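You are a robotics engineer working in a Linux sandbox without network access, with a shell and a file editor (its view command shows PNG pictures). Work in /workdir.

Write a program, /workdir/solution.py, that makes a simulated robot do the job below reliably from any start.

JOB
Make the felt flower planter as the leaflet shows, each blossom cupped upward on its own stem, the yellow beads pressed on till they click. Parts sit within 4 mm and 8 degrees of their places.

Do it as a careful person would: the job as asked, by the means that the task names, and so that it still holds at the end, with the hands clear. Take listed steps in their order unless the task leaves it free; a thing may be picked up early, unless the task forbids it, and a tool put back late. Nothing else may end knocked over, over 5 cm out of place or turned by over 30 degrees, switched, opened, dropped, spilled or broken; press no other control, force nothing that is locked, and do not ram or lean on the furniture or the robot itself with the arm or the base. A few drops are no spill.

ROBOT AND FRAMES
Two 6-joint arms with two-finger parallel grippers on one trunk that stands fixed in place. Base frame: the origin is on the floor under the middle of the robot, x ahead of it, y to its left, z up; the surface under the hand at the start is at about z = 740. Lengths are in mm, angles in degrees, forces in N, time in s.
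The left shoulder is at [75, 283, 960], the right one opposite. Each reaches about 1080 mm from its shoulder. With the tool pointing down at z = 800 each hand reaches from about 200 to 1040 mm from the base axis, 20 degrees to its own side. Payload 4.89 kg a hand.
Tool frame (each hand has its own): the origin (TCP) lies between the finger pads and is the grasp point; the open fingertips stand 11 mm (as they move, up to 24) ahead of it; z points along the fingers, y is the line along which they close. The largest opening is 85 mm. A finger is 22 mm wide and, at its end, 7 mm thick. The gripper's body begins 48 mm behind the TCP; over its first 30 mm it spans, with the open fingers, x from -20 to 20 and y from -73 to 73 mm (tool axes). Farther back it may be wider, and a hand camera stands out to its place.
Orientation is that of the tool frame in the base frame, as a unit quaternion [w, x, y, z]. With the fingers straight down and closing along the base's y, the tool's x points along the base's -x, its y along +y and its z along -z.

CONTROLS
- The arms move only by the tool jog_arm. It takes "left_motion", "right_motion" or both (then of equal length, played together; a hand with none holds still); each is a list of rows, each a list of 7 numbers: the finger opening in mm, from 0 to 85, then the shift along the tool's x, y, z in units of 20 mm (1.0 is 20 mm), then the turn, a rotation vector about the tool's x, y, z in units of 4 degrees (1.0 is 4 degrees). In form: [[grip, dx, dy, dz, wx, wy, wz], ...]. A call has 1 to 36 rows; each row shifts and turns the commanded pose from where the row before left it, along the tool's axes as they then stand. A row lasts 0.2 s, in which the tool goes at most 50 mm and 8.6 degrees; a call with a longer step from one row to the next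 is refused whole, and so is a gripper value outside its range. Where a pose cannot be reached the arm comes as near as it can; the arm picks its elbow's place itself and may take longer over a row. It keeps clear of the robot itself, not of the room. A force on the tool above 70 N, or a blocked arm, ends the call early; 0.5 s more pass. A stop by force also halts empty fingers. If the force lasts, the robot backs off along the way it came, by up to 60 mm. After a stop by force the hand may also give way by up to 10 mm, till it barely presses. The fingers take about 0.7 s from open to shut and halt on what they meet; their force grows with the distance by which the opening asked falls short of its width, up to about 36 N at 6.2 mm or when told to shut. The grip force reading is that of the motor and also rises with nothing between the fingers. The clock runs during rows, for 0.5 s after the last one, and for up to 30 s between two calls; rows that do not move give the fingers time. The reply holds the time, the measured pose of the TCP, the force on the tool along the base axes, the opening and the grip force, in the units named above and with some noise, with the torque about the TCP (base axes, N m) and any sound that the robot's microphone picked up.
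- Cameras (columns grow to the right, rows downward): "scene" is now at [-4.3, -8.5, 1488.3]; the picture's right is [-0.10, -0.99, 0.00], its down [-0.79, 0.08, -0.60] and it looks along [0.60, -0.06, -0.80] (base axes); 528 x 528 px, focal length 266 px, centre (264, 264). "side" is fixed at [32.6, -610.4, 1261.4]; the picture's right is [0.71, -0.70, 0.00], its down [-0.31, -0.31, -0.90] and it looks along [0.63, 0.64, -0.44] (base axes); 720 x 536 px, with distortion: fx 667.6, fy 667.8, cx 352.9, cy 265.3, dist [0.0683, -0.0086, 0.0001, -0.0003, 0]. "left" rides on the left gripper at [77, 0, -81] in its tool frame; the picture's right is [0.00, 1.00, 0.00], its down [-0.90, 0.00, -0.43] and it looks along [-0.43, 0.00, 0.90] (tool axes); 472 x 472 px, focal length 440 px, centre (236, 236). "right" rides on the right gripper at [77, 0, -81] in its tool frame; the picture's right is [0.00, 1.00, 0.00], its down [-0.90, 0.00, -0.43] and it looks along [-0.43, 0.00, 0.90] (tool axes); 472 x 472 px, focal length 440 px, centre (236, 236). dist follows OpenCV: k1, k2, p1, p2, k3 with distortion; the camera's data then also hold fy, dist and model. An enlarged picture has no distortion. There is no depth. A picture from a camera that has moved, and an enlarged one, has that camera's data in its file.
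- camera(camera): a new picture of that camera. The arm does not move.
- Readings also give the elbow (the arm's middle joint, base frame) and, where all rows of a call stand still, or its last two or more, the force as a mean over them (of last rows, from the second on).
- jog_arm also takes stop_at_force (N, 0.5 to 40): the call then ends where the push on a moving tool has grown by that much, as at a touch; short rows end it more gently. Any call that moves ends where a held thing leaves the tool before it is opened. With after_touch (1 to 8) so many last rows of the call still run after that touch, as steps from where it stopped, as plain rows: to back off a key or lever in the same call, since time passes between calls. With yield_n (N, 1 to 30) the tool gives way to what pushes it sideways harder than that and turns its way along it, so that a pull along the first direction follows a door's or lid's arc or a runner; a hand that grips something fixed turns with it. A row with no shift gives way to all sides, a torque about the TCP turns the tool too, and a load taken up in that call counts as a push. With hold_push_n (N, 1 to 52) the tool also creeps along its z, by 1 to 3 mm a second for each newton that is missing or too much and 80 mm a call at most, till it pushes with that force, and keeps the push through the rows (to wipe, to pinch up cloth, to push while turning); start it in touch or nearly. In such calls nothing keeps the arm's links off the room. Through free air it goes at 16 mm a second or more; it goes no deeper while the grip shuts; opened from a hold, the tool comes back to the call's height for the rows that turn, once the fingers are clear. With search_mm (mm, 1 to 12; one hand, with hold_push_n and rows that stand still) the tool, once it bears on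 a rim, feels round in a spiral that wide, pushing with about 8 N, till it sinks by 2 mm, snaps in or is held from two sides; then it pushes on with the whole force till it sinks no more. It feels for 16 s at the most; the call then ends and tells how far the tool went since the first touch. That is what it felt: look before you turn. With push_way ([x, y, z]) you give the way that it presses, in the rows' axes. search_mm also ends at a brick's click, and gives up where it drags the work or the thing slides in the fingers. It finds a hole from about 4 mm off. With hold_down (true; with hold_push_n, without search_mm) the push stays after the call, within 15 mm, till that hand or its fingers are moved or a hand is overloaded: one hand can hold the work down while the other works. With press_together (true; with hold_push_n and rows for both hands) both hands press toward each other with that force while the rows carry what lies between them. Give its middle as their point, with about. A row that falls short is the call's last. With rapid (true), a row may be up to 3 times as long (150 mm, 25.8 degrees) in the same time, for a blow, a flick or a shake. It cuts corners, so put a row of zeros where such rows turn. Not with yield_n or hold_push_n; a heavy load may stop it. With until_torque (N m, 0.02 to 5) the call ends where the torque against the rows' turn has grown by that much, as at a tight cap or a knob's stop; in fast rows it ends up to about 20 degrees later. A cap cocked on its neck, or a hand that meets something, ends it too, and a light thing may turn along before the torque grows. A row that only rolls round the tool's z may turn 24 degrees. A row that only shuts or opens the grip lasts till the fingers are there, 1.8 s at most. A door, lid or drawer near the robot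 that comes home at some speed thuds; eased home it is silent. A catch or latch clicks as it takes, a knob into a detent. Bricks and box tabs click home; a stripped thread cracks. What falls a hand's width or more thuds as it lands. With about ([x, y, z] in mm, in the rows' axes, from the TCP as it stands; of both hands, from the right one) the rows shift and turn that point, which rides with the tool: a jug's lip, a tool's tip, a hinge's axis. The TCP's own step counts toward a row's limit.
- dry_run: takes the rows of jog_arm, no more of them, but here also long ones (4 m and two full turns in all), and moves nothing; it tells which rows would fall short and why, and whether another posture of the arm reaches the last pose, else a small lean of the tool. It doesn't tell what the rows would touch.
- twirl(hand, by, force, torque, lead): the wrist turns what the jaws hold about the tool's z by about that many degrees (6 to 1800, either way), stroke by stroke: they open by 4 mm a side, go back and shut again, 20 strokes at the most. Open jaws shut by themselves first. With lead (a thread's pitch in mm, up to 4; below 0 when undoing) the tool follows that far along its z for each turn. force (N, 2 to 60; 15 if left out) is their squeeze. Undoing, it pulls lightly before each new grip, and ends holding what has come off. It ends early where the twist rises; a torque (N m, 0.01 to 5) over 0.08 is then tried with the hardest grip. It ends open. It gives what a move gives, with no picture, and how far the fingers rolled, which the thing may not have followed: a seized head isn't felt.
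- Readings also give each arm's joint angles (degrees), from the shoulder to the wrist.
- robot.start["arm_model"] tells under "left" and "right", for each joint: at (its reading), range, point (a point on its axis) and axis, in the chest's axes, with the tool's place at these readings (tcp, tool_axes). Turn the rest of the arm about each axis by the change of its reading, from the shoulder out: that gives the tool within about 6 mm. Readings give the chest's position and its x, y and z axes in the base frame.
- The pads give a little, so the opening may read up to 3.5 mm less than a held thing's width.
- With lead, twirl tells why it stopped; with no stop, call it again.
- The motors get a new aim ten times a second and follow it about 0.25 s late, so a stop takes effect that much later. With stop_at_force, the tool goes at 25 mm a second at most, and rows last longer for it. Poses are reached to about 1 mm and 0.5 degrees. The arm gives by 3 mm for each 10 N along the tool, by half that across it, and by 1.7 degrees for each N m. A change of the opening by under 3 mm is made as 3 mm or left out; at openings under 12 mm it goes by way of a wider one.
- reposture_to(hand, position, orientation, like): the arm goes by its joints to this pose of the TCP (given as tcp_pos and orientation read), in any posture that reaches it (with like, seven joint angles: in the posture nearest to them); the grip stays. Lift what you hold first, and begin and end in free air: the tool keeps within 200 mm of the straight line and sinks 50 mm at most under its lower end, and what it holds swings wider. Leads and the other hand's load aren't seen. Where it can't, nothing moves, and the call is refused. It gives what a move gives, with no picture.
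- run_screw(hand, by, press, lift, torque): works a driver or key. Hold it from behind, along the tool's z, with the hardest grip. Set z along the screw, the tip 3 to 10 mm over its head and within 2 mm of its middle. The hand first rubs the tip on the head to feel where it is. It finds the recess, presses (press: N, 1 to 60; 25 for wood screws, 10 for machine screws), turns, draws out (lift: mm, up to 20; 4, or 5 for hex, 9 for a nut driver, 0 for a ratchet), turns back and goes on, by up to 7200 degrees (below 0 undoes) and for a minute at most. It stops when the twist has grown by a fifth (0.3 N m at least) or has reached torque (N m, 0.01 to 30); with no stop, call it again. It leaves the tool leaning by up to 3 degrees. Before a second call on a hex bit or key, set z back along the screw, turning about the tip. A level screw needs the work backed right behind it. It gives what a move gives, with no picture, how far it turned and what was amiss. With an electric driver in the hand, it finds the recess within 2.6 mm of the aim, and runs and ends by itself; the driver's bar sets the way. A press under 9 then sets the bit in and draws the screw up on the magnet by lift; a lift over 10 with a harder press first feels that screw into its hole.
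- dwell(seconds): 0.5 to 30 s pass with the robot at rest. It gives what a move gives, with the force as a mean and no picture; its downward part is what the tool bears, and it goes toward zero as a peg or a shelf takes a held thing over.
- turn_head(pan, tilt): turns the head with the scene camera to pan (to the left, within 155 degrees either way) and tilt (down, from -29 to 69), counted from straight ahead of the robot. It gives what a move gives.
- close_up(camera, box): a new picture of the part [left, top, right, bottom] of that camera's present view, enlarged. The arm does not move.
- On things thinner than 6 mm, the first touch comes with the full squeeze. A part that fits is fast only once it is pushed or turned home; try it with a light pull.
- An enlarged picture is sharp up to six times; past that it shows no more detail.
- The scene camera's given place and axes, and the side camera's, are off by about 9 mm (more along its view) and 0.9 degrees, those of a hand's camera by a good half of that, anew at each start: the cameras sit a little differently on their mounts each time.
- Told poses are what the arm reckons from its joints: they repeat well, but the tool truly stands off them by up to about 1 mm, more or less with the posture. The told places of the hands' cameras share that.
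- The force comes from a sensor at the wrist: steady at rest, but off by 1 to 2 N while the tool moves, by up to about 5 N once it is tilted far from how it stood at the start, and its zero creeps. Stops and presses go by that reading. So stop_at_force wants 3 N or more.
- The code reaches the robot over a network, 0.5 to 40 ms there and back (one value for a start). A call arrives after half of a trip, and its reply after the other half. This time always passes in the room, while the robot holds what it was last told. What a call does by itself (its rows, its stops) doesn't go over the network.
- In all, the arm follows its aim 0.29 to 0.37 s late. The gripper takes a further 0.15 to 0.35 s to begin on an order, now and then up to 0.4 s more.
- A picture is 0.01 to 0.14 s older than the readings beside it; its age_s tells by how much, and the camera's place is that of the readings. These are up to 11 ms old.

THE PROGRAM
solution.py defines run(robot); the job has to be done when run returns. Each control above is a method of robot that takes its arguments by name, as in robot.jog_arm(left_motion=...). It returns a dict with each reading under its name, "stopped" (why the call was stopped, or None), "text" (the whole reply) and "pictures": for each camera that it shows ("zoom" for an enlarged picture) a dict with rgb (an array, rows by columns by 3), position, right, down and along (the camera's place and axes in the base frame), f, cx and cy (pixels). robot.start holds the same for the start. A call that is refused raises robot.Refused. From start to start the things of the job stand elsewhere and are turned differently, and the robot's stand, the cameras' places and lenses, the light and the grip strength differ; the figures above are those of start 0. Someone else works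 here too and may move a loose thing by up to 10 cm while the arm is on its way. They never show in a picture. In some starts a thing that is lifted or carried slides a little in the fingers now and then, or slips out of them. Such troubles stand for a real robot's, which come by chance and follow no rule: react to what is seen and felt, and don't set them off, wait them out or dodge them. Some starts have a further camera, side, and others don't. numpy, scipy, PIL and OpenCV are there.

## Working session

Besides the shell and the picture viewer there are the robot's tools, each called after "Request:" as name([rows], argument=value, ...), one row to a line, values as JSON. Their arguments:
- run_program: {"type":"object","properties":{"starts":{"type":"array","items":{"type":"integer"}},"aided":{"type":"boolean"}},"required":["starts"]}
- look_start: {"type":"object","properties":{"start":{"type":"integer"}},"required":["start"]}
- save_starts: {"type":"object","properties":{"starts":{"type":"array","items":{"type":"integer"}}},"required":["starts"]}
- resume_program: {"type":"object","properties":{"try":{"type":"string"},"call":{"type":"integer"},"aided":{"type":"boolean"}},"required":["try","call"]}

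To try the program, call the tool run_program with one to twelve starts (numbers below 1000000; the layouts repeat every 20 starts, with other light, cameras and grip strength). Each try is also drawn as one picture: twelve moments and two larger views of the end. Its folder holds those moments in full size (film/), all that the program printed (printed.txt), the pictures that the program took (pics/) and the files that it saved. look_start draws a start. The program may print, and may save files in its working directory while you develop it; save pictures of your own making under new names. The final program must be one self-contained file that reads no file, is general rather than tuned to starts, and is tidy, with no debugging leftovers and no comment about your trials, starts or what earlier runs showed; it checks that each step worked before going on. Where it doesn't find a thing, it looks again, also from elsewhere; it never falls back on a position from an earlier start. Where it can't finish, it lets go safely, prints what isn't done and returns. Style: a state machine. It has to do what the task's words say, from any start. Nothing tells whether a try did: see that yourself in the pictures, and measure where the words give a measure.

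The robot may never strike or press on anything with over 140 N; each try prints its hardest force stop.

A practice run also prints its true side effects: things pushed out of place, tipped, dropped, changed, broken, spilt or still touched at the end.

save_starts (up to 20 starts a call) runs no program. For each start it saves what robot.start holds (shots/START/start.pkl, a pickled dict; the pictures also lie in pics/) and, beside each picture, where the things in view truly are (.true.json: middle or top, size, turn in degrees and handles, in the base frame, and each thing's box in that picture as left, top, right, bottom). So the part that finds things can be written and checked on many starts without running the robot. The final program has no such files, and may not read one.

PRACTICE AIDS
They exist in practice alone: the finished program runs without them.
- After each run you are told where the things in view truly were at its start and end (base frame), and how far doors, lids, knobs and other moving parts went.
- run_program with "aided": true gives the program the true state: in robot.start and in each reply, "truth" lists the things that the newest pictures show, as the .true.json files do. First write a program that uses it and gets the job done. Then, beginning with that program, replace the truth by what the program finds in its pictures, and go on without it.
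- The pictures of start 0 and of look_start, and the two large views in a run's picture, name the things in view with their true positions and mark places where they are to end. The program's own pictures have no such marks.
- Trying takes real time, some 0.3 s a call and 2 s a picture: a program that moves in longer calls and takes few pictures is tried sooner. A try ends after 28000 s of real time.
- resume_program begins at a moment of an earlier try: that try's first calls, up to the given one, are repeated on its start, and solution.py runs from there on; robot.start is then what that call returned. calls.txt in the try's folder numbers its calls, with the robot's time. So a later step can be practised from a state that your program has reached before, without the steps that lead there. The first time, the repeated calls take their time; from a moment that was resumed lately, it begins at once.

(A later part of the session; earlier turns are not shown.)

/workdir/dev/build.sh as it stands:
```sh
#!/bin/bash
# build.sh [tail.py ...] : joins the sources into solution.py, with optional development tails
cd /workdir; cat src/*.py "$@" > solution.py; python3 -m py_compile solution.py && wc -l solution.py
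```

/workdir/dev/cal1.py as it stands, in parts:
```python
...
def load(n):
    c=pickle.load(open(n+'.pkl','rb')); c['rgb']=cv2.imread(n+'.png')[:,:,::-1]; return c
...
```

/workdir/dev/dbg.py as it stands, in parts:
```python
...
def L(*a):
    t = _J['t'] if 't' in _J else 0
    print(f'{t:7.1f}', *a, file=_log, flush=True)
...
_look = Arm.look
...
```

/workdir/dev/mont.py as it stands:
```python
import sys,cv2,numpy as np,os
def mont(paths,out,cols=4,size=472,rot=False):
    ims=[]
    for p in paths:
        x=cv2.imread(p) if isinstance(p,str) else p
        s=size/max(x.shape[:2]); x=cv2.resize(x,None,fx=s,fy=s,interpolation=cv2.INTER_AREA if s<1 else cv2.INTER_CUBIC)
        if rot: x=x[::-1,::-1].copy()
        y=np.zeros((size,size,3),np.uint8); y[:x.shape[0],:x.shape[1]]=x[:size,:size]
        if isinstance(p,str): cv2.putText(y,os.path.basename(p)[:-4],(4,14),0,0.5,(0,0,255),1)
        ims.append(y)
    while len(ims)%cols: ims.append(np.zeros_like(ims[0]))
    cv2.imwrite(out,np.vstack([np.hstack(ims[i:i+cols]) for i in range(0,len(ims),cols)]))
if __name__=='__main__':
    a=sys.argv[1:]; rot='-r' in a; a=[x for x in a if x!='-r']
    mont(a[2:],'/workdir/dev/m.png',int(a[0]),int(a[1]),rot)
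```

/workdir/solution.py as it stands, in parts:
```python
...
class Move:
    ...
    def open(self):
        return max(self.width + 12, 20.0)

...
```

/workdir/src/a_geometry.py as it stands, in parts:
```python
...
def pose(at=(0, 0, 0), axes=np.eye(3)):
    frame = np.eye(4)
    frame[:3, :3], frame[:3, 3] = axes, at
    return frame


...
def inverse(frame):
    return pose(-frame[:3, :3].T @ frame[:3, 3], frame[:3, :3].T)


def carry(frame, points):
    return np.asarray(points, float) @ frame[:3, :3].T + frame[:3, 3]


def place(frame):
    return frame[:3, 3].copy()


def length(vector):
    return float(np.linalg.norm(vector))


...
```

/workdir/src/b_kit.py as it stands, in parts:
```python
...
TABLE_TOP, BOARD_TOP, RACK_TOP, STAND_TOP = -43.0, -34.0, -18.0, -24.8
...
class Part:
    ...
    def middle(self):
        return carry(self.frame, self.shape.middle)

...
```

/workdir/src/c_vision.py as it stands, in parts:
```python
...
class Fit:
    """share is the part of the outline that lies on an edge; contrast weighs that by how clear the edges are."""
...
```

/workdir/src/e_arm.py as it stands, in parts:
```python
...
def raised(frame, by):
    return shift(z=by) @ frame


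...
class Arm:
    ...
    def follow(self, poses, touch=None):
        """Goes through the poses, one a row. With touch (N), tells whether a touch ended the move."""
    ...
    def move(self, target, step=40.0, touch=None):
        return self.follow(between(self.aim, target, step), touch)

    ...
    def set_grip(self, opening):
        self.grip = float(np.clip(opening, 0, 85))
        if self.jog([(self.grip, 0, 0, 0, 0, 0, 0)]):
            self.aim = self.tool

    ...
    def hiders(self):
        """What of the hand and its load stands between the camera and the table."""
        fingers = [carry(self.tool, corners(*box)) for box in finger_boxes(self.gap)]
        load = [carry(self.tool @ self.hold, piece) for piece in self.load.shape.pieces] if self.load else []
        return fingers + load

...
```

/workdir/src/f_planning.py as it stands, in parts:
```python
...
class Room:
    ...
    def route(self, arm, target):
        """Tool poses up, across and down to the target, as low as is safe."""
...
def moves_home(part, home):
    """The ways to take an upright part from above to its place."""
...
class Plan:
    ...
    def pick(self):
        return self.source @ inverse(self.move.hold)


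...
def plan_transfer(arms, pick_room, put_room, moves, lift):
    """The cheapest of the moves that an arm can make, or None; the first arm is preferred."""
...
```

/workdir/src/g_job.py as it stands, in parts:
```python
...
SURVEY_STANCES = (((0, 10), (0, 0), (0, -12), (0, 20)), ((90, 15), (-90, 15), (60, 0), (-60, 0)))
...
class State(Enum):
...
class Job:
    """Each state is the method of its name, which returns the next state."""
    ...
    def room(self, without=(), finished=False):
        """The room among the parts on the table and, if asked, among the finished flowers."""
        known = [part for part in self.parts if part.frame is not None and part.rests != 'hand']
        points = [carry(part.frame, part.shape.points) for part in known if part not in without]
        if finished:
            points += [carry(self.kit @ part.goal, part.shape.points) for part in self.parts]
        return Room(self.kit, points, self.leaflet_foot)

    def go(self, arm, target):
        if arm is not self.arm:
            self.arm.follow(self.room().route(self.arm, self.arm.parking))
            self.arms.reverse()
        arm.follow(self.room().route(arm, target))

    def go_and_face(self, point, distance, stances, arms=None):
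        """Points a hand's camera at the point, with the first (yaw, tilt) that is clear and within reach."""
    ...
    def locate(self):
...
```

Request:
run_program(starts=[1,9,11,5])

```text
start 1: the program ran to its end; ended at 582 s after 352 calls; force stops 0; side effects: none; picture: runs/012_start1/film.png
truly, at the start (base frame, mm): short stem middle [740.0, 210.0, 802.0], turned -90.0 degrees; felt leaf middle [740.0, -10.0, 786.0], turned -90.0 degrees; large purple blossom middle [570.0, 191.0, 764.0], turned -90.0 degrees; small white blossom middle [640.0, -379.0, 764.0], turned -90.0 degrees; long stem middle [740.0, 162.0, 819.0], turned -90.0 degrees; felt leaf middle [740.0, -70.0, 786.0], turned -90.0 degrees; large pink blossom middle [658.0, 191.0, 764.0], turned -90.0 degrees; small purple blossom middle [565.0, -301.0, 764.0], turned -90.0 degrees; short stem middle [740.0, 66.0, 802.0], turned -90.0 degrees; felt leaf middle [740.0, -130.0, 786.0], turned -90.0 degrees; large blue blossom middle [570.0, 103.0, 764.0], turned -90.0 degrees; small pink blossom middle [640.0, -301.0, 764.0], turned -90.0 degrees; long stem middle [740.0, 114.0, 819.0], turned -90.0 degrees; felt leaf middle [740.0, -190.0, 786.0], turned -90.0 degrees; large white blossom middle [658.0, 103.0, 764.0], turned -90.0 degrees; small blue blossom middle [565.0, -379.0, 764.0], turned -90.0 degrees
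truly, at the end (base frame, mm): short stem middle [623.0, 5.0, 816.0], turned -91.0 degrees; felt leaf middle [583.0, 5.0, 804.0], turned -90.0 degrees; large purple blossom middle [624.0, 3.0, 858.0], turned -90.0 degrees; small white blossom middle [623.0, 4.0, 861.0], turned -91.0 degrees; long stem middle [623.0, -65.0, 833.0], turned -90.0 degrees; felt leaf middle [583.0, -65.0, 804.0], turned -90.0 degrees; large pink blossom middle [623.0, -66.0, 893.0], turned -90.0 degrees; small purple blossom middle [623.0, -66.0, 896.0], turned -90.0 degrees; short stem middle [623.0, -135.0, 816.0], turned -90.0 degrees; felt leaf middle [583.0, -135.0, 804.0], turned -89.0 degrees; large blue blossom middle [623.0, -137.0, 858.0], turned -90.0 degrees; small pink blossom middle [623.0, -136.0, 861.0], turned -91.0 degrees; long stem middle [623.0, -205.0, 833.0], turned -90.0 degrees; felt leaf middle [583.0, -205.0, 804.0], turned -91.0 degrees; large white blossom middle [623.0, -207.0, 893.0], turned -90.0 degrees; small blue blossom middle [623.0, -206.0, 896.0], turned -90.0 degrees
leaf of flower 3: it is not seen in the fingers
The planter is finished.

start 9: the program ran to its end; ended at 621 s after 370 calls; force stops 0; side effects: none; picture: runs/012_start9/film.png
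truly, at the start (base frame, mm): short stem middle [790.0, 310.0, 802.0], turned -90.0 degrees; felt leaf middle [790.0, 90.0, 786.0], turned -90.0 degrees; large purple blossom middle [620.0, 291.0, 764.0], turned -90.0 degrees; small white blossom middle [690.0, -279.0, 764.0], turned -90.0 degrees; long stem middle [790.0, 262.0, 819.0], turned -90.0 degrees; felt leaf middle [790.0, 30.0, 786.0], turned -90.0 degrees; large pink blossom middle [708.0, 292.0, 764.0], turned -90.0 degrees; small purple blossom middle [615.0, -201.0, 764.0], turned -90.0 degrees; short stem middle [790.0, 166.0, 802.0], turned -90.0 degrees; felt leaf middle [790.0, -30.0, 786.0], turned -90.0 degrees; large blue blossom middle [620.0, 203.0, 764.0], turned -90.0 degrees; small pink blossom middle [690.0, -201.0, 764.0], turned -90.0 degrees; long stem middle [790.0, 214.0, 819.0], turned -90.0 degrees; felt leaf middle [790.0, -90.0, 786.0], turned -90.0 degrees; large white blossom middle [708.0, 204.0, 764.0], turned -90.0 degrees; small blue blossom middle [615.0, -279.0, 764.0], turned -90.0 degrees
truly, at the end (base frame, mm): short stem middle [673.0, 105.0, 816.0], turned -90.0 degrees; felt leaf middle [633.0, 105.0, 804.0], turned -90.0 degrees; large purple blossom middle [673.0, 104.0, 858.0], turned -90.0 degrees; small white blossom middle [673.0, 104.0, 861.0], turned -90.0 degrees; long stem middle [673.0, 35.0, 833.0], turned -90.0 degrees; felt leaf middle [633.0, 35.0, 804.0], turned -90.0 degrees; large pink blossom middle [673.0, 34.0, 893.0], turned -90.0 degrees; small purple blossom middle [673.0, 34.0, 896.0], turned -89.0 degrees; short stem middle [673.0, -35.0, 816.0], turned -90.0 degrees; felt leaf middle [633.0, -35.0, 804.0], turned -90.0 degrees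; large blue blossom middle [673.0, -37.0, 858.0], turned -90.0 degrees; small pink blossom middle [673.0, -36.0, 861.0], turned -90.0 degrees; long stem middle [673.0, -105.0, 833.0], turned -90.0 degrees; felt leaf middle [633.0, -105.0, 804.0], turned -90.0 degrees; large white blossom middle [673.0, -107.0, 893.0], turned -90.0 degrees; small blue blossom middle [673.0, -106.0, 896.0], turned -90.0 degrees
The planter is finished.

start 11: the program ran to its end; ended at 337 s after 208 calls; force stops 0; side effects: none; picture: runs/012_start11/film.png
truly, at the start (base frame, mm): short stem middle [790.0, 160.0, 802.0], turned -90.0 degrees; felt leaf middle [790.0, -60.0, 786.0], turned -90.0 degrees; large purple blossom middle [620.0, 141.0, 764.0], turned -90.0 degrees; small white blossom middle [690.0, -429.0, 764.0], turned -90.0 degrees; long stem middle [790.0, 112.0, 819.0], turned -90.0 degrees; felt leaf middle [790.0, -120.0, 786.0], turned -90.0 degrees; large pink blossom middle [708.0, 141.0, 764.0], turned -90.0 degrees; small purple blossom middle [615.0, -351.0, 764.0], turned -90.0 degrees; short stem middle [790.0, 16.0, 802.0], turned -90.0 degrees; felt leaf middle [790.0, -180.0, 786.0], turned -90.0 degrees; large blue blossom middle [620.0, 53.0, 764.0], turned -90.0 degrees; small pink blossom middle [690.0, -351.0, 764.0], turned -90.0 degrees; long stem middle [790.0, 64.0, 819.0], turned -90.0 degrees; felt leaf middle [790.0, -240.0, 786.0], turned -90.0 degrees; large white blossom middle [708.0, 53.0, 764.0], turned -90.0 degrees; small blue blossom middle [615.0, -429.0, 764.0], turned -90.0 degrees
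truly, at the end (base frame, mm): short stem middle [790.0, 160.0, 802.0], turned -90.0 degrees; felt leaf middle [633.0, -45.0, 804.0], turned -89.0 degrees; large purple blossom middle [620.0, 141.0, 764.0], turned -90.0 degrees; small white blossom middle [690.0, -429.0, 764.0], turned -90.0 degrees; long stem middle [790.0, 112.0, 819.0], turned -90.0 degrees; felt leaf middle [633.0, -115.0, 804.0], turned -90.0 degrees; large pink blossom middle [708.0, 141.0, 764.0], turned -90.0 degrees; small purple blossom middle [615.0, -351.0, 764.0], turned -90.0 degrees; short stem middle [790.0, 16.0, 802.0], turned -90.0 degrees; felt leaf middle [633.0, -185.0, 804.0], turned -90.0 degrees; large blue blossom middle [620.0, 53.0, 764.0], turned -90.0 degrees; small pink blossom middle [690.0, -351.0, 764.0], turned -90.0 degrees; long stem middle [790.0, 64.0, 819.0], turned -90.0 degrees; felt leaf middle [712.0, -249.0, 773.0], turned -97.0 degrees; large white blossom middle [708.0, 53.0, 764.0], turned -90.0 degrees; small blue blossom middle [615.0, -429.0, 764.0], turned -90.0 degrees
leaf of flower 1: it is not seen in the fingers
leaf of flower 2: it is not seen in the fingers
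leaf of flower 2: it is not seen in the fingers
leaf of flower 2: it is not seen in the fingers
leaf of flower 4: the right arm was stopped: stopped in row 7 (right hand): the held thing left the tool; the commanded pose is now the measured one
leaf of flower 4: it is nowhere to be seen
leaf of flower 4: it is nowhere to be seen
leaf of flower 4: it is nowhere to be seen
Not done: leaf of flower 4, short stem of flower 1, short stem of flower 3, long stem of flower 2, long stem of flower 4, large purple blossom of flower 1, large blue blossom of flower 3, large pink blossom of flower 2, large white blossom of flower 4, small white blossom of flower 1, small pink blossom of flower 3, small purple blossom of flower 2, small blue blossom of flower 4, bead of flower 1, bead of flower 3, bead of flower 2, bead of flower 4

start 5: the program ran to its end; ended at 595 s after 341 calls; force stops 0; side effects: none; picture: runs/012_start5/film.png
truly, at the start (base frame, mm): short stem middle [690.0, 160.0, 802.0], turned -90.0 degrees; felt leaf middle [690.0, -60.0, 786.0], turned -90.0 degrees; large purple blossom middle [520.0, 141.0, 764.0], turned -90.0 degrees; small white blossom middle [590.0, -429.0, 764.0], turned -90.0 degrees; long stem middle [690.0, 112.0, 819.0], turned -90.0 degrees; felt leaf middle [690.0, -120.0, 786.0], turned -90.0 degrees; large pink blossom middle [608.0, 141.0, 764.0], turned -90.0 degrees; small purple blossom middle [515.0, -351.0, 764.0], turned -90.0 degrees; short stem middle [690.0, 16.0, 802.0], turned -90.0 degrees; felt leaf middle [690.0, -180.0, 786.0], turned -90.0 degrees; large blue blossom middle [520.0, 53.0, 764.0], turned -90.0 degrees; small pink blossom middle [590.0, -351.0, 764.0], turned -90.0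 degrees; long stem middle [690.0, 64.0, 819.0], turned -90.0 degrees; felt leaf middle [690.0, -240.0, 786.0], turned -90.0 degrees; large white blossom middle [608.0, 53.0, 764.0], turned -90.0 degrees; small blue blossom middle [515.0, -429.0, 764.0], turned -90.0 degrees
truly, at the end (base frame, mm): short stem middle [573.0, -45.0, 816.0], turned -90.0 degrees; felt leaf middle [533.0, -45.0, 804.0], turned -90.0 degrees; large purple blossom middle [573.0, -47.0, 858.0], turned -90.0 degrees; small white blossom middle [573.0, -46.0, 861.0], turned -90.0 degrees; long stem middle [573.0, -115.0, 833.0], turned -90.0 degrees; felt leaf middle [533.0, -115.0, 804.0], turned -90.0 degrees; large pink blossom middle [573.0, -117.0, 893.0], turned -90.0 degrees; small purple blossom middle [573.0, -116.0, 896.0], turned -90.0 degrees; short stem middle [573.0, -185.0, 816.0], turned -90.0 degrees; felt leaf middle [533.0, -185.0, 804.0], turned -90.0 degrees; large blue blossom middle [573.0, -186.0, 858.0], turned -90.0 degrees; small pink blossom middle [573.0, -186.0, 861.0], turned -90.0 degrees; long stem middle [573.0, -255.0, 833.0], turned -90.0 degrees; felt leaf middle [533.0, -255.0, 804.0], turned -90.0 degrees; large white blossom middle [574.0, -257.0, 893.0], turned -90.0 degrees; small blue blossom middle [573.0, -256.0, 896.0], turned -90.0 degrees
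The planter is finished.
```

```bash
cd /workdir && ls runs/012_start11 | head -80 && grep -n -v "^ *[0-9.]* *[rl] [0-9]" runs/012_start11/log.txt | head -120
```

```text
001_calibrate_view.pkl
001_calibrate_view.png
002_calibrate_view.pkl
002_calibrate_view.png
003_calibrate_view.pkl
003_calibrate_view.png
004_calibrate_view.pkl
004_calibrate_view.png
005_calibrate_view.pkl
005_calibrate_view.png
006_calibrate_view.pkl
006_calibrate_view.png
007_calibrate_view.pkl
007_calibrate_view.png
008_calibrate_view.pkl
008_calibrate_view.png
009_calibrate_view.pkl
009_calibrate_view.png
010_calibrate_view.pkl
010_calibrate_view.png
011_locate.jpg
011_locate.pkl
012_aim.jpg
012_aim.pkl
013_aim.jpg
013_aim.pkl
014_aim.jpg
014_aim.pkl
015_verify.jpg
015_verify.pkl
016_locate.jpg
016_locate.pkl
017_aim.jpg
017_aim.pkl
018_aim.jpg
018_aim.pkl
019_aim.jpg
019_aim.pkl
020_aim.jpg
020_aim.pkl
021_aim.jpg
021_aim.pkl
022_verify.jpg
022_verify.pkl
023_locate.jpg
023_locate.pkl
024_aim.jpg
024_aim.pkl
025_aim.jpg
025_aim.pkl
026_verify.jpg
026_verify.pkl
027_locate.jpg
027_locate.pkl
028_search_view.pkl
028_search_view.png
029_search_view.pkl
029_search_view.png
030_search_view.pkl
030_search_view.png
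031_search_view.pkl
031_search_view.png
032_search_view.pkl
032_search_view.png
033_search_view.pkl
033_search_view.png
034_search_view.pkl
034_search_view.png
035_search_view.pkl
035_search_view.png
036_search_view.pkl
036_search_view.png
037_search_view.pkl
037_search_view.png
038_search_view.pkl
038_search_view.png
039_search_view.pkl
039_search_view.png
040_search_view.pkl
040_search_view.png
1:    0.0 FIND_KIT  cpu 1
4:    5.3 CALIBRATE  cpu 2
10:   24.5    mount [-1.93  2.97 10.87] [-0.57 -0.1   0.09] kit [ 655.05 -149.85  783.41] -0.016471109875927436 rms 0.22724915766239026 [1, 6, 4, 4, 5]
11:   24.5 CALIBRATE  cpu 4
18:   47.8    mount [0.4  0.02 0.83] [-0.06 -0.42  0.21] kit [ 654.71 -149.4   782.57] -0.0031001839012959925 rms 0.20919042193680987 [3, 6, 3, 4, 5]
19:   47.8 CHOOSE  cpu 8
20:   47.8 LOCATE leaf of flower 1 cpu 8
22:   50.9    fit 011_locate share 0.62 n 156 d [-0.35 -0.06  0.05] rot [ 0.01  0.2  -0.13] at [789.87 -59.95 793.96]
23:   50.9 PICK leaf of flower 1 cpu 8
27:   56.8 AIM leaf of flower 1 cpu 8
29:   58.9    fit 012_aim share 0.52 n 47 d [-1.19 -0.02 -0.  ] rot [-0.06  1.09 -0.03] at [632.94 -55.69 810.36]
30:   58.9    !!! Trouble('it is not seen in the fingers')
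31:   58.9 RECOVER leaf of flower 1 cpu 8
32:   58.9 AIM leaf of flower 1 cpu 8
34:   60.1    fit 013_aim share 0.77 n 46 d [-0.39  0.03  0.  ] rot [ 0.15  0.14 -0.03] at [633.22 -55.25 810.26]
35:   60.1    fit 014_aim share 0.75 n 60 d [-0.09  0.2  -0.01] rot [0. 0. 0.] at [632.99 -44.64 783.4 ]
36:   60.1 INSERT leaf of flower 1 cpu 8
41:   66.9 VERIFY leaf of flower 1 cpu 8
42:   66.9    fit 015_verify share 0.94 n 156 d [-0.24  0.05 -0.49] rot [0.18 0.2  1.17] at [632.99 -44.93 811.42]
43:   66.9 CHOOSE leaf of flower 1 cpu 8
44:   66.9 LOCATE leaf of flower 2 cpu 8
47:   75.3    fit 016_locate share 0.62 n 153 d [ 0.29  0.21 -0.  ] rot [ 0.16 -0.08  0.29] at [ 790.29 -119.79  793.91]
48:   75.3 PICK leaf of flower 2 cpu 9
52:   81.4 AIM leaf of flower 2 cpu 9
54:   83.4    fit 017_aim share 0.52 n 43 d [-0.97 -0.05 -0.  ] rot [0.13 1.17 0.02] at [ 632.59 -125.49  810.1 ]
55:   83.4    !!! Trouble('it is not seen in the fingers')
56:   83.4 RECOVER leaf of flower 2 cpu 9
57:   83.4 AIM leaf of flower 2 cpu 9
59:   84.7    fit 018_aim share 0.54 n 43 d [-0.91 -0.05 -0.  ] rot [0.14 1.09 0.04] at [ 632.68 -125.36  810.1 ]
60:   84.7    !!! Trouble('it is not seen in the fingers')
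61:   84.7 RECOVER leaf of flower 2 cpu 9
62:   84.7 AIM leaf of flower 2 cpu 9
64:   85.8    fit 019_aim share 0.52 n 43 d [-0.99 -0.05 -0.  ] rot [ 0.07  1.16 -0.01] at [ 632.7  -125.42  810.1 ]
65:   85.8    !!! Trouble('it is not seen in the fingers')
66:   85.8 RECOVER leaf of flower 2 cpu 9
67:   85.8 AIM leaf of flower 2 cpu 9
69:   87.0    fit 020_aim share 0.74 n 42 d [-0.25 -0.04  0.  ] rot [ 0.11  0.38 -0.05] at [ 632.79 -124.96  811.1 ]
70:   87.0    fit 021_aim share 0.73 n 60 d [ 0.15  0.16 -0.01] rot [0. 0. 0.] at [ 633.21 -114.68  783.4 ]
71:   87.0 INSERT leaf of flower 2 cpu 10
76:   94.0 VERIFY leaf of flower 2 cpu 10
77:   94.0    fit 022_verify share 0.97 n 157 d [ 0.52 -0.03 -0.79] rot [0.32 0.01 0.32] at [ 633.59 -115.11  811.11]
78:   94.0 CHOOSE leaf of flower 2 cpu 10
79:   94.0 LOCATE leaf of flower 3 cpu 10
81:   96.5    fit 023_locate share 0.61 n 153 d [-0.02  0.09 -0.01] rot [0.13 0.11 0.  ] at [ 790.1  -179.89  793.9 ]
82:   96.5 PICK leaf of flower 3 cpu 10
86:  102.4 AIM leaf of flower 3 cpu 10
88:  104.5    fit 024_aim share 0.77 n 44 d [-0.28  0.05  0.  ] rot [0.24 0.51 0.06] at [ 633.38 -195.05  810.  ]
89:  104.5    fit 025_aim share 0.71 n 60 d [ 0.2   0.2  -0.01] rot [0. 0. 0.] at [ 633.24 -184.64  783.4 ]
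90:  104.5 INSERT leaf of flower 3 cpu 10
96:  112.3 VERIFY leaf of flower 3 cpu 10
97:  112.3    fit 026_verify share 0.97 n 156 d [ 0.26  0.05 -0.6 ] rot [ 0.21 -0.04  0.38] at [ 633.27 -184.94  811.3 ]
98:  112.3 CHOOSE leaf of flower 3 cpu 11
99:  112.3 LOCATE leaf of flower 4 cpu 11
101:  114.8    fit 027_locate share 0.58 n 153 d [-0.06  0.07 -0.  ] rot [0.1  0.11 0.1 ] at [ 790.05 -239.89  793.9 ]
102:  114.8 PICK leaf of flower 4 cpu 11
106:  121.0 AIM leaf of flower 4 cpu 11
108:  122.8    !!! Trouble('the right arm was stopped: stopped in row 7 (right hand): the held thing left the tool; the commanded pose is now the measured one')
109:  122.8 RECOVER leaf of flower 4 cpu 11
112:  125.3 CHOOSE leaf of flower 4 cpu 11
113:  125.3 SEARCH leaf of flower 4 cpu 11
136:  194.3    !!! Trouble('it is nowhere to be seen')
137:  194.3 RECOVER leaf of flower 4 cpu 13
139:  195.6 CHOOSE leaf of flower 4 cpu 13
140:  195.6 SEARCH leaf of flower 4 cpu 13
164:  264.1    !!! Trouble('it is nowhere to be seen')
165:  264.1 RECOVER leaf of flower 4 cpu 15
167:  265.4 CHOOSE leaf of flower 4 cpu 15
168:  265.4 SEARCH leaf of flower 4 cpu 15
192:  332.8    !!! Trouble('it is nowhere to be seen')
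193:  332.8 RECOVER leaf of flower 4 cpu 17
194:  332.8 FINISH leaf of flower 4 cpu 17
```

View /workdir/runs/012_start9/film.png

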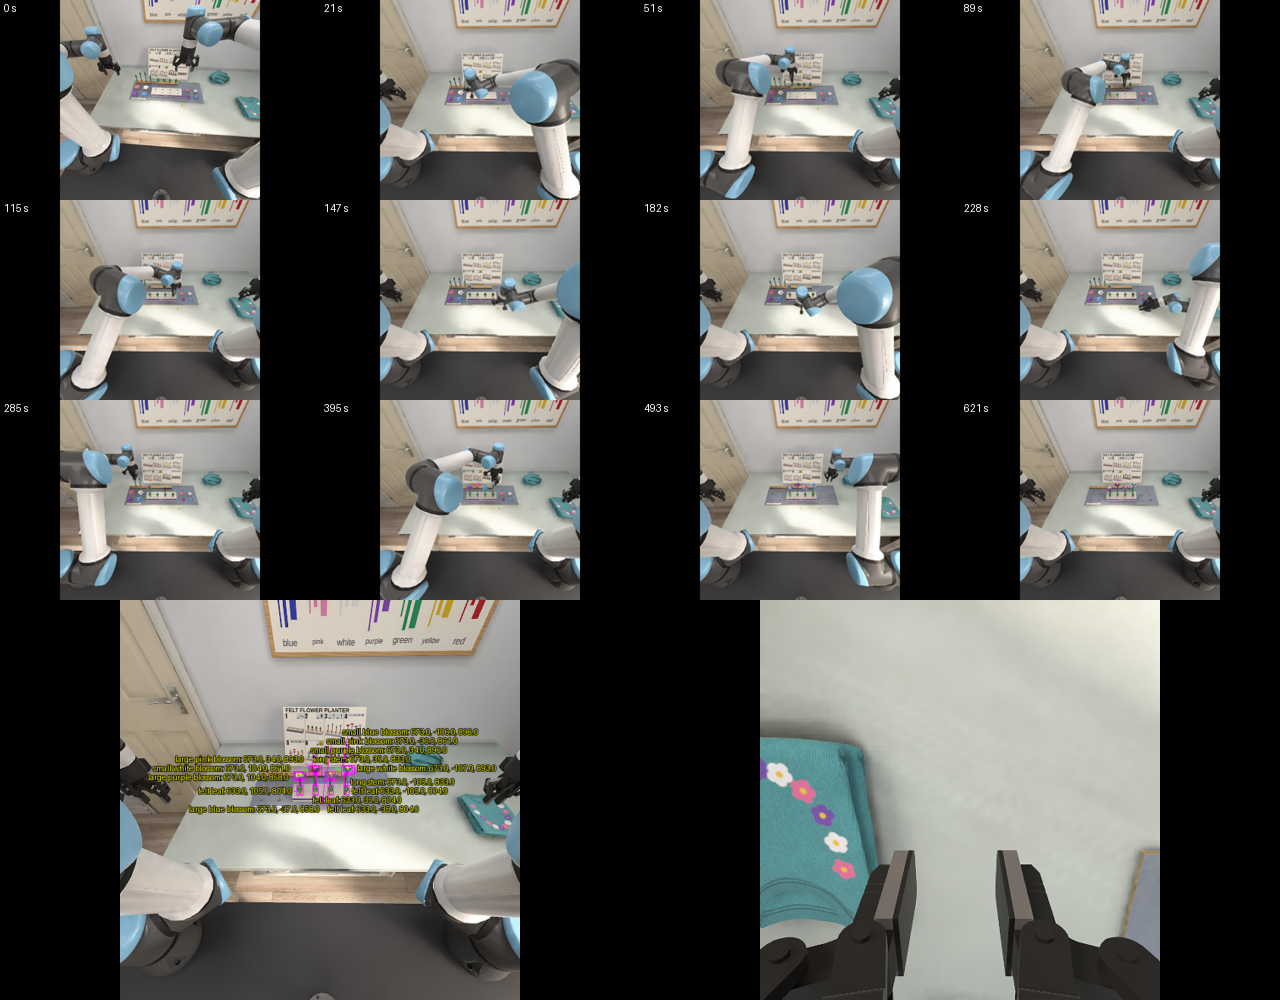

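```bash
cd /workdir && sed -n 99,112p runs/012_start11/log.txt | cut -c1-330; echo; grep -n "bead" runs/012_start9/log.txt | awk '{print $2,$3,$6}' | tr '\n' ';'; echo; tail -52 runs/012_start9/log.txt | cut -c1-220
```

```text
  112.3 LOCATE leaf of flower 4 cpu 11
  114.8       r 8  [ 790.  -239.2  860.9] yaw -90.0 tilt 0.1 open 20.0 gf 0.1 F [-0.1, 0.1, -0.3] 
  114.8    fit 027_locate share 0.58 n 153 d [-0.06  0.07 -0.  ] rot [0.1  0.11 0.1 ] at [ 790.05 -239.89  793.9 ]
  114.8 PICK leaf of flower 4 cpu 11
  118.3       r 13 {'stop_at_force': 4.0} [ 790.  -239.1  805.5] yaw -90.0 tilt 0.1 open 20.0 gf 0.0 F [0.1, -0.1, 0.1] 
  119.7       r 1  [ 790.  -239.1  805.5] yaw -89.5 tilt 0.1 open 2.4 gf 35.7 F [-0.1, -0.4, 0.0] 
  121.0       r 3  [ 789.9 -239.8  829.6] yaw -89.5 tilt 0.1 open 2.4 gf 36.0 F [0.0, 0.1, -0.5] 
  121.0 AIM leaf of flower 4 cpu 11
  122.8       r 7  [ 632.1 -264.4  851.1] yaw -89.5 tilt 0.5 open 0.0 gf 34.3 F [0.1, 0.0, 0.2] ['stopped in row 7 (right hand): the held thing left the tool; the commanded pose is now the measured one']
  122.8    !!! Trouble('the right arm was stopped: stopped in row 7 (right hand): the held thing left the tool; the commanded pose is now the measured one')
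  122.8 RECOVER leaf of flower 4 cpu 11
  124.0       r 1  [ 632.1 -264.4  851.1] yaw -89.5 tilt 0.4 open 16.0 gf 0.0 F [0.3, 0.2, 0.0] 
  125.3       r 3  [ 632.2 -264.1  881. ] yaw -89.5 tilt 0.4 open 16.0 gf 0.0 F [-0.2, -0.3, -0.5] 
  125.3 CHOOSE leaf of flower 4 cpu 11

118.0 SEARCH flower;146.8 CHOOSE flower;146.8 LOCATE flower;151.6 PICK flower;157.1 SET_DOWN flower;165.7 CHOOSE flower;165.7 SEARCH flower;167.2 CHOOSE flower;167.2 LOCATE flower;171.9 PICK flower;177.4 SET_DOWN flower;186.4 CHOOSE flower;186.4 SEARCH flower;187.9 CHOOSE flower;187.9 LOCATE flower;191.8 PICK flower;198.1 SET_DOWN flower;205.5 CHOOSE flower;205.5 SEARCH flower;212.6 CHOOSE flower;212.6 LOCATE flower;216.1 PICK flower;221.8 SET_DOWN flower;229.3 CHOOSE flower;229.3 SEARCH flower;234.1 CHOOSE flower;489.5 LOCATE flower;493.4 PICK flower;499.1 AIM flower;503.8 INSERT flower;509.5 PRESS flower;518.1 VERIFY flower;518.1 CHOOSE flower;518.1 LOCATE flower;525.5 PICK flower;531.4 AIM flower;534.8 INSERT flower;540.5 PRESS flower;552.6 VERIFY flower;552.6 CHOOSE flower;552.6 LOCATE flower;557.5 PICK flower;564.2 AIM flower;567.3 INSERT flower;575.1 PRESS flower;585.4 VERIFY flower;585.4 CHOOSE flower;585.4 LOCATE flower;590.9 PICK flower;597.4 AIM flower;600.5 INSERT flower;606.2 PRESS flower;617.0 VERIFY flower;617.0 CHOOSE flower;617.0 FINISH flower;
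  567.3       r 12  [680.6  44.6 948.7] yaw 45.0 tilt 0.1 open 14.8 gf 20.3 F [0.2, 0.3, 0.5] 
  567.3    fit 104_aim share 0.87 n 177 d [ 0.35 -0.14  0.  ] rot [-0.97 -0.25  0.  ] at [680.32  44.09 927.94]
  567.3    fit 105_aim share 0.95 n 43 d [ 0.01 -0.   -0.  ] rot [ 0.04  0.03 -0.  ] at [672.07  35.77 898.3 ]
  567.3 INSERT bead of flower 2 cpu 51
  569.1       r 4  [672.5  37.2 934.7] yaw 45.0 tilt 1.3 open 14.8 gf 19.0 F [0.6, -0.4, 0.2] 
  570.1       r 2  [671.5  35.9 934.6] yaw 45.0 tilt 1.3 open 14.8 gf 19.8 F [-0.3, -0.4, 0.7] 
  571.2       r 2  [672.3  37.1 934.6] yaw 45.0 tilt 1.3 open 14.8 gf 19.3 F [0.2, -0.1, 0.2] 
  572.6       r 4 {'stop_at_force': 4.0} [672.4  36.8 927.2] yaw 45.0 tilt 1.3 open 14.8 gf 19.6 F [0.2, 0.1, 1.2] 
  573.9       r 1  [672.4  36.8 927.2] yaw 45.0 tilt 1.3 open 22.1 gf 0.0 F [0.5, -0.1, 0.8] 
  575.1       r 3  [672.9  37.2 982.7] yaw 45.0 tilt 1.3 open 22.1 gf 0.1 F [0.7, -0.2, 0.4] 
  575.1 PRESS bead of flower 2 cpu 51
  575.1    fit 106_press share 0.82 n 175 d [ 1.57  1.61 -6.37] rot [ 3.08 -3.68 -0.  ] at [673.89  37.54 900.08]
  576.6       r 1  [672.9  37.3 982.6] yaw 45.0 tilt 1.3 open 0.0 gf 32.6 F [0.4, 0.3, 0.9] 
  577.6       r 2  [674.   37.5 935.8] yaw 45.0 tilt 0.2 open 0.0 gf 31.9 F [0.0, -0.2, 0.4] 
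  579.0       r 8 {'stop_at_force': 4.0} [674.1  37.3 933.9] yaw 45.0 tilt 0.2 open 0.0 gf 30.1 F [-0.4, -0.1, 1.9] ["stopped in row 4 (right hand): the force on the tool changed by as much as was asked; the commanded po
  580.6       r 5 {'hold_push_n': 16} [673.6  37.7 933.3] yaw 44.9 tilt 0.3 open 0.0 gf 29.6 F [0.1, 0.6, 15.1] 
  582.3       r 5 {'hold_push_n': 24} [673.7  37.3 932. ] yaw 45.0 tilt 0.6 open 0.0 gf 30.0 F [0.9, -0.3, 23.6] ['heard: snap']
  583.9       r 5  [673.6  37.2 944.9] yaw 45.0 tilt 0.4 open 0.0 gf 31.8 F [-0.4, 0.3, 0.3] 
  585.4       r 4  [673.6  37.3 976.3] yaw 45.0 tilt 0.2 open 29.9 gf 0.0 F [0.5, 0.3, 0.4] 
  585.4 VERIFY bead of flower 2 cpu 51
  585.4    fit 107_verify share 0.84 n 175 d [ 2.13  2.47 -3.  ] rot [ 4.3  -4.08  0.09] at [673.61  37.8  897.52]
  585.4 CHOOSE bead of flower 2 cpu 52
  585.4 LOCATE bead of flower 4 cpu 52
  590.9       r 9  [ 523.  -163.7  824.3] yaw 44.9 tilt 0.1 open 26.8 gf 0.0 F [0.6, 0.2, -0.3] 
  590.9    fit 108_locate share 0.88 n 175 d [ 0.16 -0.13 -0.03] rot [0. 0. 0.] at [ 523.7  -163.39  747.52]
  590.9 PICK bead of flower 4 cpu 55
  594.4       r 13 {'stop_at_force': 4.0} [ 523.6 -164.4  769.5] yaw 45.0 tilt 0.3 open 26.8 gf 0.1 F [-0.3, 0.0, 0.8] 
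  596.3       r 1  [ 523.6 -164.4  769.5] yaw 45.0 tilt 0.3 open 14.8 gf 22.1 F [0.0, -0.1, 1.1] 
  597.4       r 2  [ 523.5 -164.6  789.1] yaw 45.0 tilt 0.3 open 14.8 gf 22.3 F [0.1, 0.3, 0.3] 
  597.4 AIM bead of flower 4 cpu 55
  600.5       r 12  [679.4 -96.5 950.5] yaw 45.0 tilt 0.3 open 14.8 gf 21.8 F [0.4, 0.0, 0.8] 
  600.5    fit 109_aim share 0.90 n 176 d [ 0.02 -0.16 -0.01] rot [-1.19 -0.07  0.  ] at [680.02 -96.03 928.53]
  600.5    fit 110_aim share 0.94 n 43 d [ 0.01 -0.    0.01] rot [ 0.09 -0.01  0.  ] at [ 672.11 -104.34  898.31]
  600.5 INSERT bead of flower 4 cpu 55
  602.3       r 4  [ 671.1 -105.   935.6] yaw 44.9 tilt 1.4 open 14.8 gf 22.0 F [0.8, -0.3, 0.2] 
  603.7       r 4 {'stop_at_force': 4.0} [ 671.5 -104.7  928.8] yaw 44.9 tilt 1.4 open 14.8 gf 22.7 F [0.2, -0.8, 0.5] 
  605.0       r 1  [ 671.5 -104.7  928.8] yaw 44.9 tilt 1.4 open 22.1 gf 0.1 F [0.0, -0.7, 0.5] 
  606.2       r 3  [ 671.2 -104.8  983.6] yaw 44.9 tilt 1.4 open 22.1 gf 0.1 F [0.0, -0.6, -0.2] 
  606.2 PRESS bead of flower 4 cpu 55
  606.2    fit 111_press share 0.95 n 174 d [-0.32 -0.13 -3.08] rot [0.29 0.09 0.  ] at [ 672.19 -104.72  903.76]
  607.9       r 1  [ 671.3 -104.8  983.4] yaw 44.9 tilt 1.4 open 0.0 gf 30.6 F [0.0, -0.7, -0.3] 
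  608.9       r 2  [ 671.5 -105.2  939.8] yaw 45.0 tilt 0.1 open 0.0 gf 30.8 F [0.4, -0.6, 1.3] 
  610.7       r 8 {'stop_at_force': 4.0} [ 671.7 -104.6  934.1] yaw 45.0 tilt 0.1 open 0.0 gf 29.4 F [0.3, -0.3, 1.9] ["stopped in row 6 (right hand): the force on the tool changed by as much as was asked; the commanded 
  612.3       r 5 {'hold_push_n': 16} [ 672.8 -104.8  933.1] yaw 45.0 tilt 0.4 open 0.0 gf 29.7 F [0.7, -0.2, 14.7] 
  613.9       r 5 {'hold_push_n': 24} [ 673.6 -104.3  931.9] yaw 45.0 tilt 0.7 open 0.0 gf 30.1 F [0.1, -0.5, 24.1] ['heard: snap']
  615.6       r 5  [ 671.6 -105.1  945. ] yaw 45.0 tilt 0.4 open 0.0 gf 31.0 F [0.1, 0.7, 1.0] 
  617.0       r 4  [ 671.9 -104.4  979.7] yaw 45.0 tilt 0.3 open 29.9 gf 0.1 F [0.1, 0.5, 0.6] 
  617.0 VERIFY bead of flower 4 cpu 55
  617.0    fit 112_verify share 0.94 n 175 d [0.03 0.34 0.82] rot [ 1.38 -0.35  0.42] at [ 672.12 -103.96  901.37]
  617.0 CHOOSE bead of flower 4 cpu 56
  617.0 FINISH bead of flower 4 cpu 56
  620.7       r 14  [ 420.1 -539.1 1001.1] yaw 0.0 tilt 0.3 open 29.9 gf 0.0 F [-0.1, -0.2, 0.9] 
```

```bash
cd /workdir && python3 dev/mont.py -r 4 360 runs/012_start11/028_search_view.png runs/012_start11/029_search_view.png runs/012_start11/030_search_view.png runs/012_start11/012_aim.jpg runs/012_start11/013_aim.jpg runs/012_start11/017_aim.jpg runs/012_start11/020_aim.jpg runs/012_start11/027_locate.jpg
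```

```text
(no output)
```

View /workdir/dev/m.png

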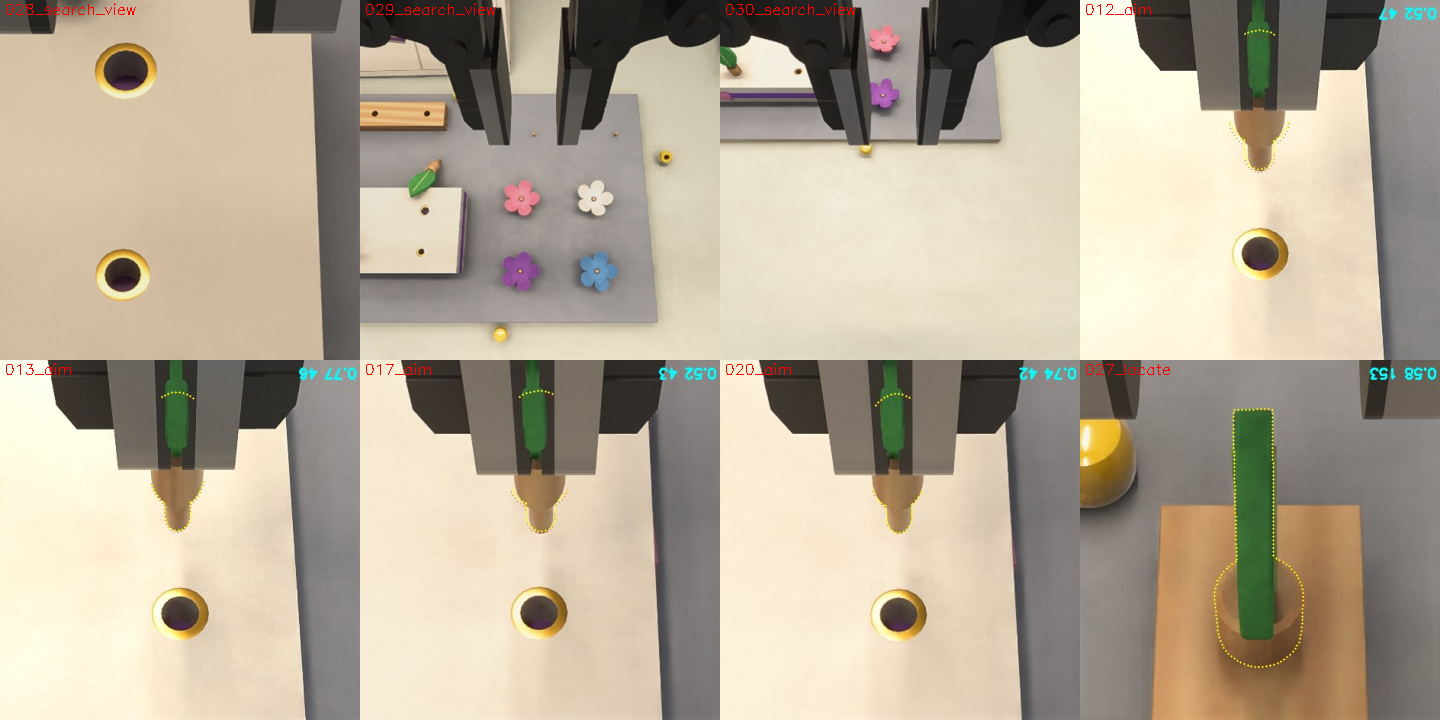

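```bash
cd /workdir && cp solution.py dev/solution_run012.py && python3 - <<'E'
import json,glob
t=json.load(open('shots/0/pics/000_scene.true.json')); print(json.dumps(t)[:700])
E
python3 dev/mont.py 5 280 $(for i in 0 1 2 3 4 5 6 7 8 9 10 11 12 13 14 15 16 17 18 19; do echo shots/$i/pics/000_right.png; done)
```

```text
{"time_s": 0.0, "things": [{"name": "short stem", "centre": [690.0, 260.0, 802.0], "size": [16.0, 16.0, 105.0], "yaw": -90.0, "tilt": 0, "foot_top_z": [749.0, 854.0], "box": [166, 220, 175, 239]}, {"name": "felt leaf", "centre": [690.0, 40.0, 786.0], "size": [25.0, 12.0, 71.0], "yaw": -90.0, "tilt": 0, "foot_top_z": [751.0, 822.0], "box": [231, 223, 238, 235]}, {"name": "large purple blossom", "centre": [520.0, 241.0, 764.0], "size": [54.0, 55.0, 10.0], "yaw": -90.0, "tilt": 0, "foot_top_z": [759.0, 768.0], "box": [165, 268, 183, 283]}, {"name": "small white blossom", "centre": [590.0, -329.0, 764.0], "size": [37.0, 37.0, 10.0], "yaw": -90.0, "tilt": 0, "foot_top_z": [759.0, 769.0], "box": [
```

View /workdir/dev/m.png

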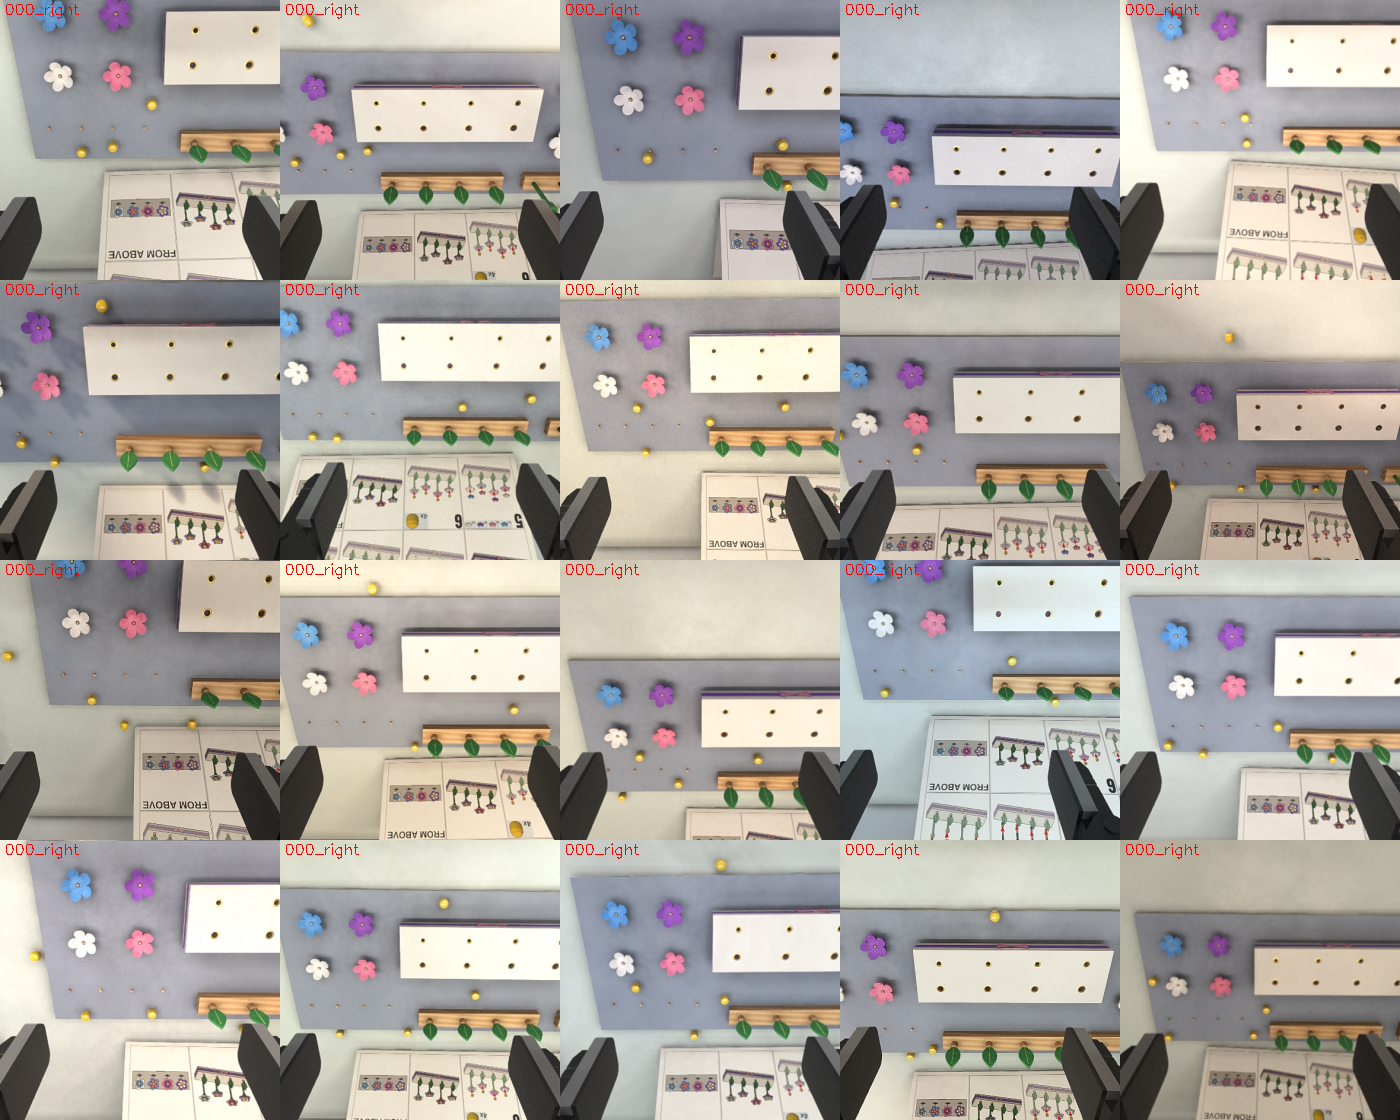

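```bash
cd /workdir && cat > dev/t3.py <<'E'

# drops parts on purpose and photographs them
Fit.good = property(lambda self: self.share > 0.45 and self.count >= 18)
def _save(job, name, v, extra):
    cv2.imwrite(name + '.png', v.raw[:, :, ::-1])
    _pickle.dump((dict(f=v.focal, cx=v.centre[0] + .5, cy=v.centre[1] + .5), v.frame, v.cast, job.arm.tool, job.kit), open(name + '.pkl', 'wb'))
    _pickle.dump(extra, open(name + '.x', 'wb'))
def _truth(job):
    job.robot.turn_head(pan=0, tilt=50)
    r = job.robot.camera(camera='scene')
    t = r['truth']
    return t['things'] if isinstance(t, dict) else t
def _dump(job, name):
    _pickle.dump(dict(kit=job.kit, arms=[(a.name, a.mount, a.bias, a.grip, a.cast) for a in job.arms],
                      parts=[(p.frame, p.rests, p.last_seen, p.done) for p in job.parts]), open(name, 'wb'))
def _choose(self):
    rng = np.random.default_rng(int(abs(self.robot.start['right_tcp_pos'][0]) * 10))
    P = self.parts
    find = lambda k, s: next(p for p in P if p.kind == k and p.sort == s)
    todo = [P[3], P[1], find('small', 'white'), find('small', 'pink'), find('small', 'blue'), find('stem', 'long'), find('stem', 'short'), find('large', 'white'), find('large', 'purple'), find('large', 'blue')]
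    sites = {}
    for part in todo:
        try:
            self.part = part
            for p in P: p.done = p is not part
            fr = [(p, p.rests) for p in P]
            self.make_plan = lambda part: plan_transfer(self.arms, self.room([part]), self.room([part]), moves_home(part, self.kit @ part.goal), 170 if part.kind == 'stem' else 100)
            self.locate(); self.pick()
            arm = self.arm
            side = np.sign(carry(inverse(self.kit), place(arm.tool))[1])
            if part.sort == 'white':
                xy = [(0, side * 70), (-125, side * 200), (-40, side * 100)][rng.integers(3)]
            elif part.blossom:
                xy = [(-42 + rng.normal() * 5, side * rng.uniform(0, 130)), (42 + rng.normal() * 5, side * rng.uniform(0, 130)), (rng.uniform(-30, 30), side * (140 + rng.normal() * 5))][rng.integers(3)]
            else:
                xy = rng.uniform(-30, 100), side * rng.uniform(0, 150)
            foot = carry(self.kit, (*xy, rng.uniform(25, 50) if not part.blossom else rng.uniform(75, 125)))
            target = pose(foot - place(arm.tool @ arm.hold)) @ arm.tool
            self.go(arm, target)
            arm.load = None; part.frame = None; part.rests = 'loose'; part.last_seen = foot
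            arm.set_grip(self.plan.move.open + 10)
            arm.move(raised(arm.aim, 60))
            L('dropped', part, xy)
        except Trouble as e:
            L('skip', part, e)
    for p in P: p.done = False
    self.arm.grip = 85
    self.arm.follow(self.room().route(self.arm, self.arm.parking))
    things = _truth(self)
    for t in things: L(t)
    known = [(i, p.frame) for i, p in enumerate(P) if p.frame is not None]
    loose = [t for t in things if min(length(p.middle() - t['centre']) for p in P if p.frame is not None) > 15]
    loose.sort(key=lambda t: -t['centre'][1] * (1 if self.arm.name == 'left' else -1))
    for n, t in enumerate(loose):
        c = np.array(t['centre'], float)
        for k, st in enumerate((((0, 0), (0, -10), (0, 10)), ((100, 0), (70, 0)), ((-100, 0), (-70, 0)))):
            for a in self.arms: a.grip = 85
            if self.go_and_face(c, 280, st):
                v = _look(self.arm, c[None], 50 if 'stem' not in t['name'] else 90)
                _save(self, f'd{n:02d}_{k}', v, dict(truth=t, known=known, hiders=self.arm.hiders()))
    for n, xy in enumerate(((20, -130), (20, 130))):
        if self.go_and_face(carry(self.kit, (*xy, BOARD_TOP)), 380, SURVEY_STANCES[0]):
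            _save(self, f's{n}', _look(self.arm), dict(truth=loose, known=known, hiders=self.arm.hiders()))
    _dump(self, 'job.pkl')
    return State.END
Job.choose = _choose
KEEP = False
E
dev/build.sh dev/dbg.py dev/t3.py
```

```text
1695 solution.py
```

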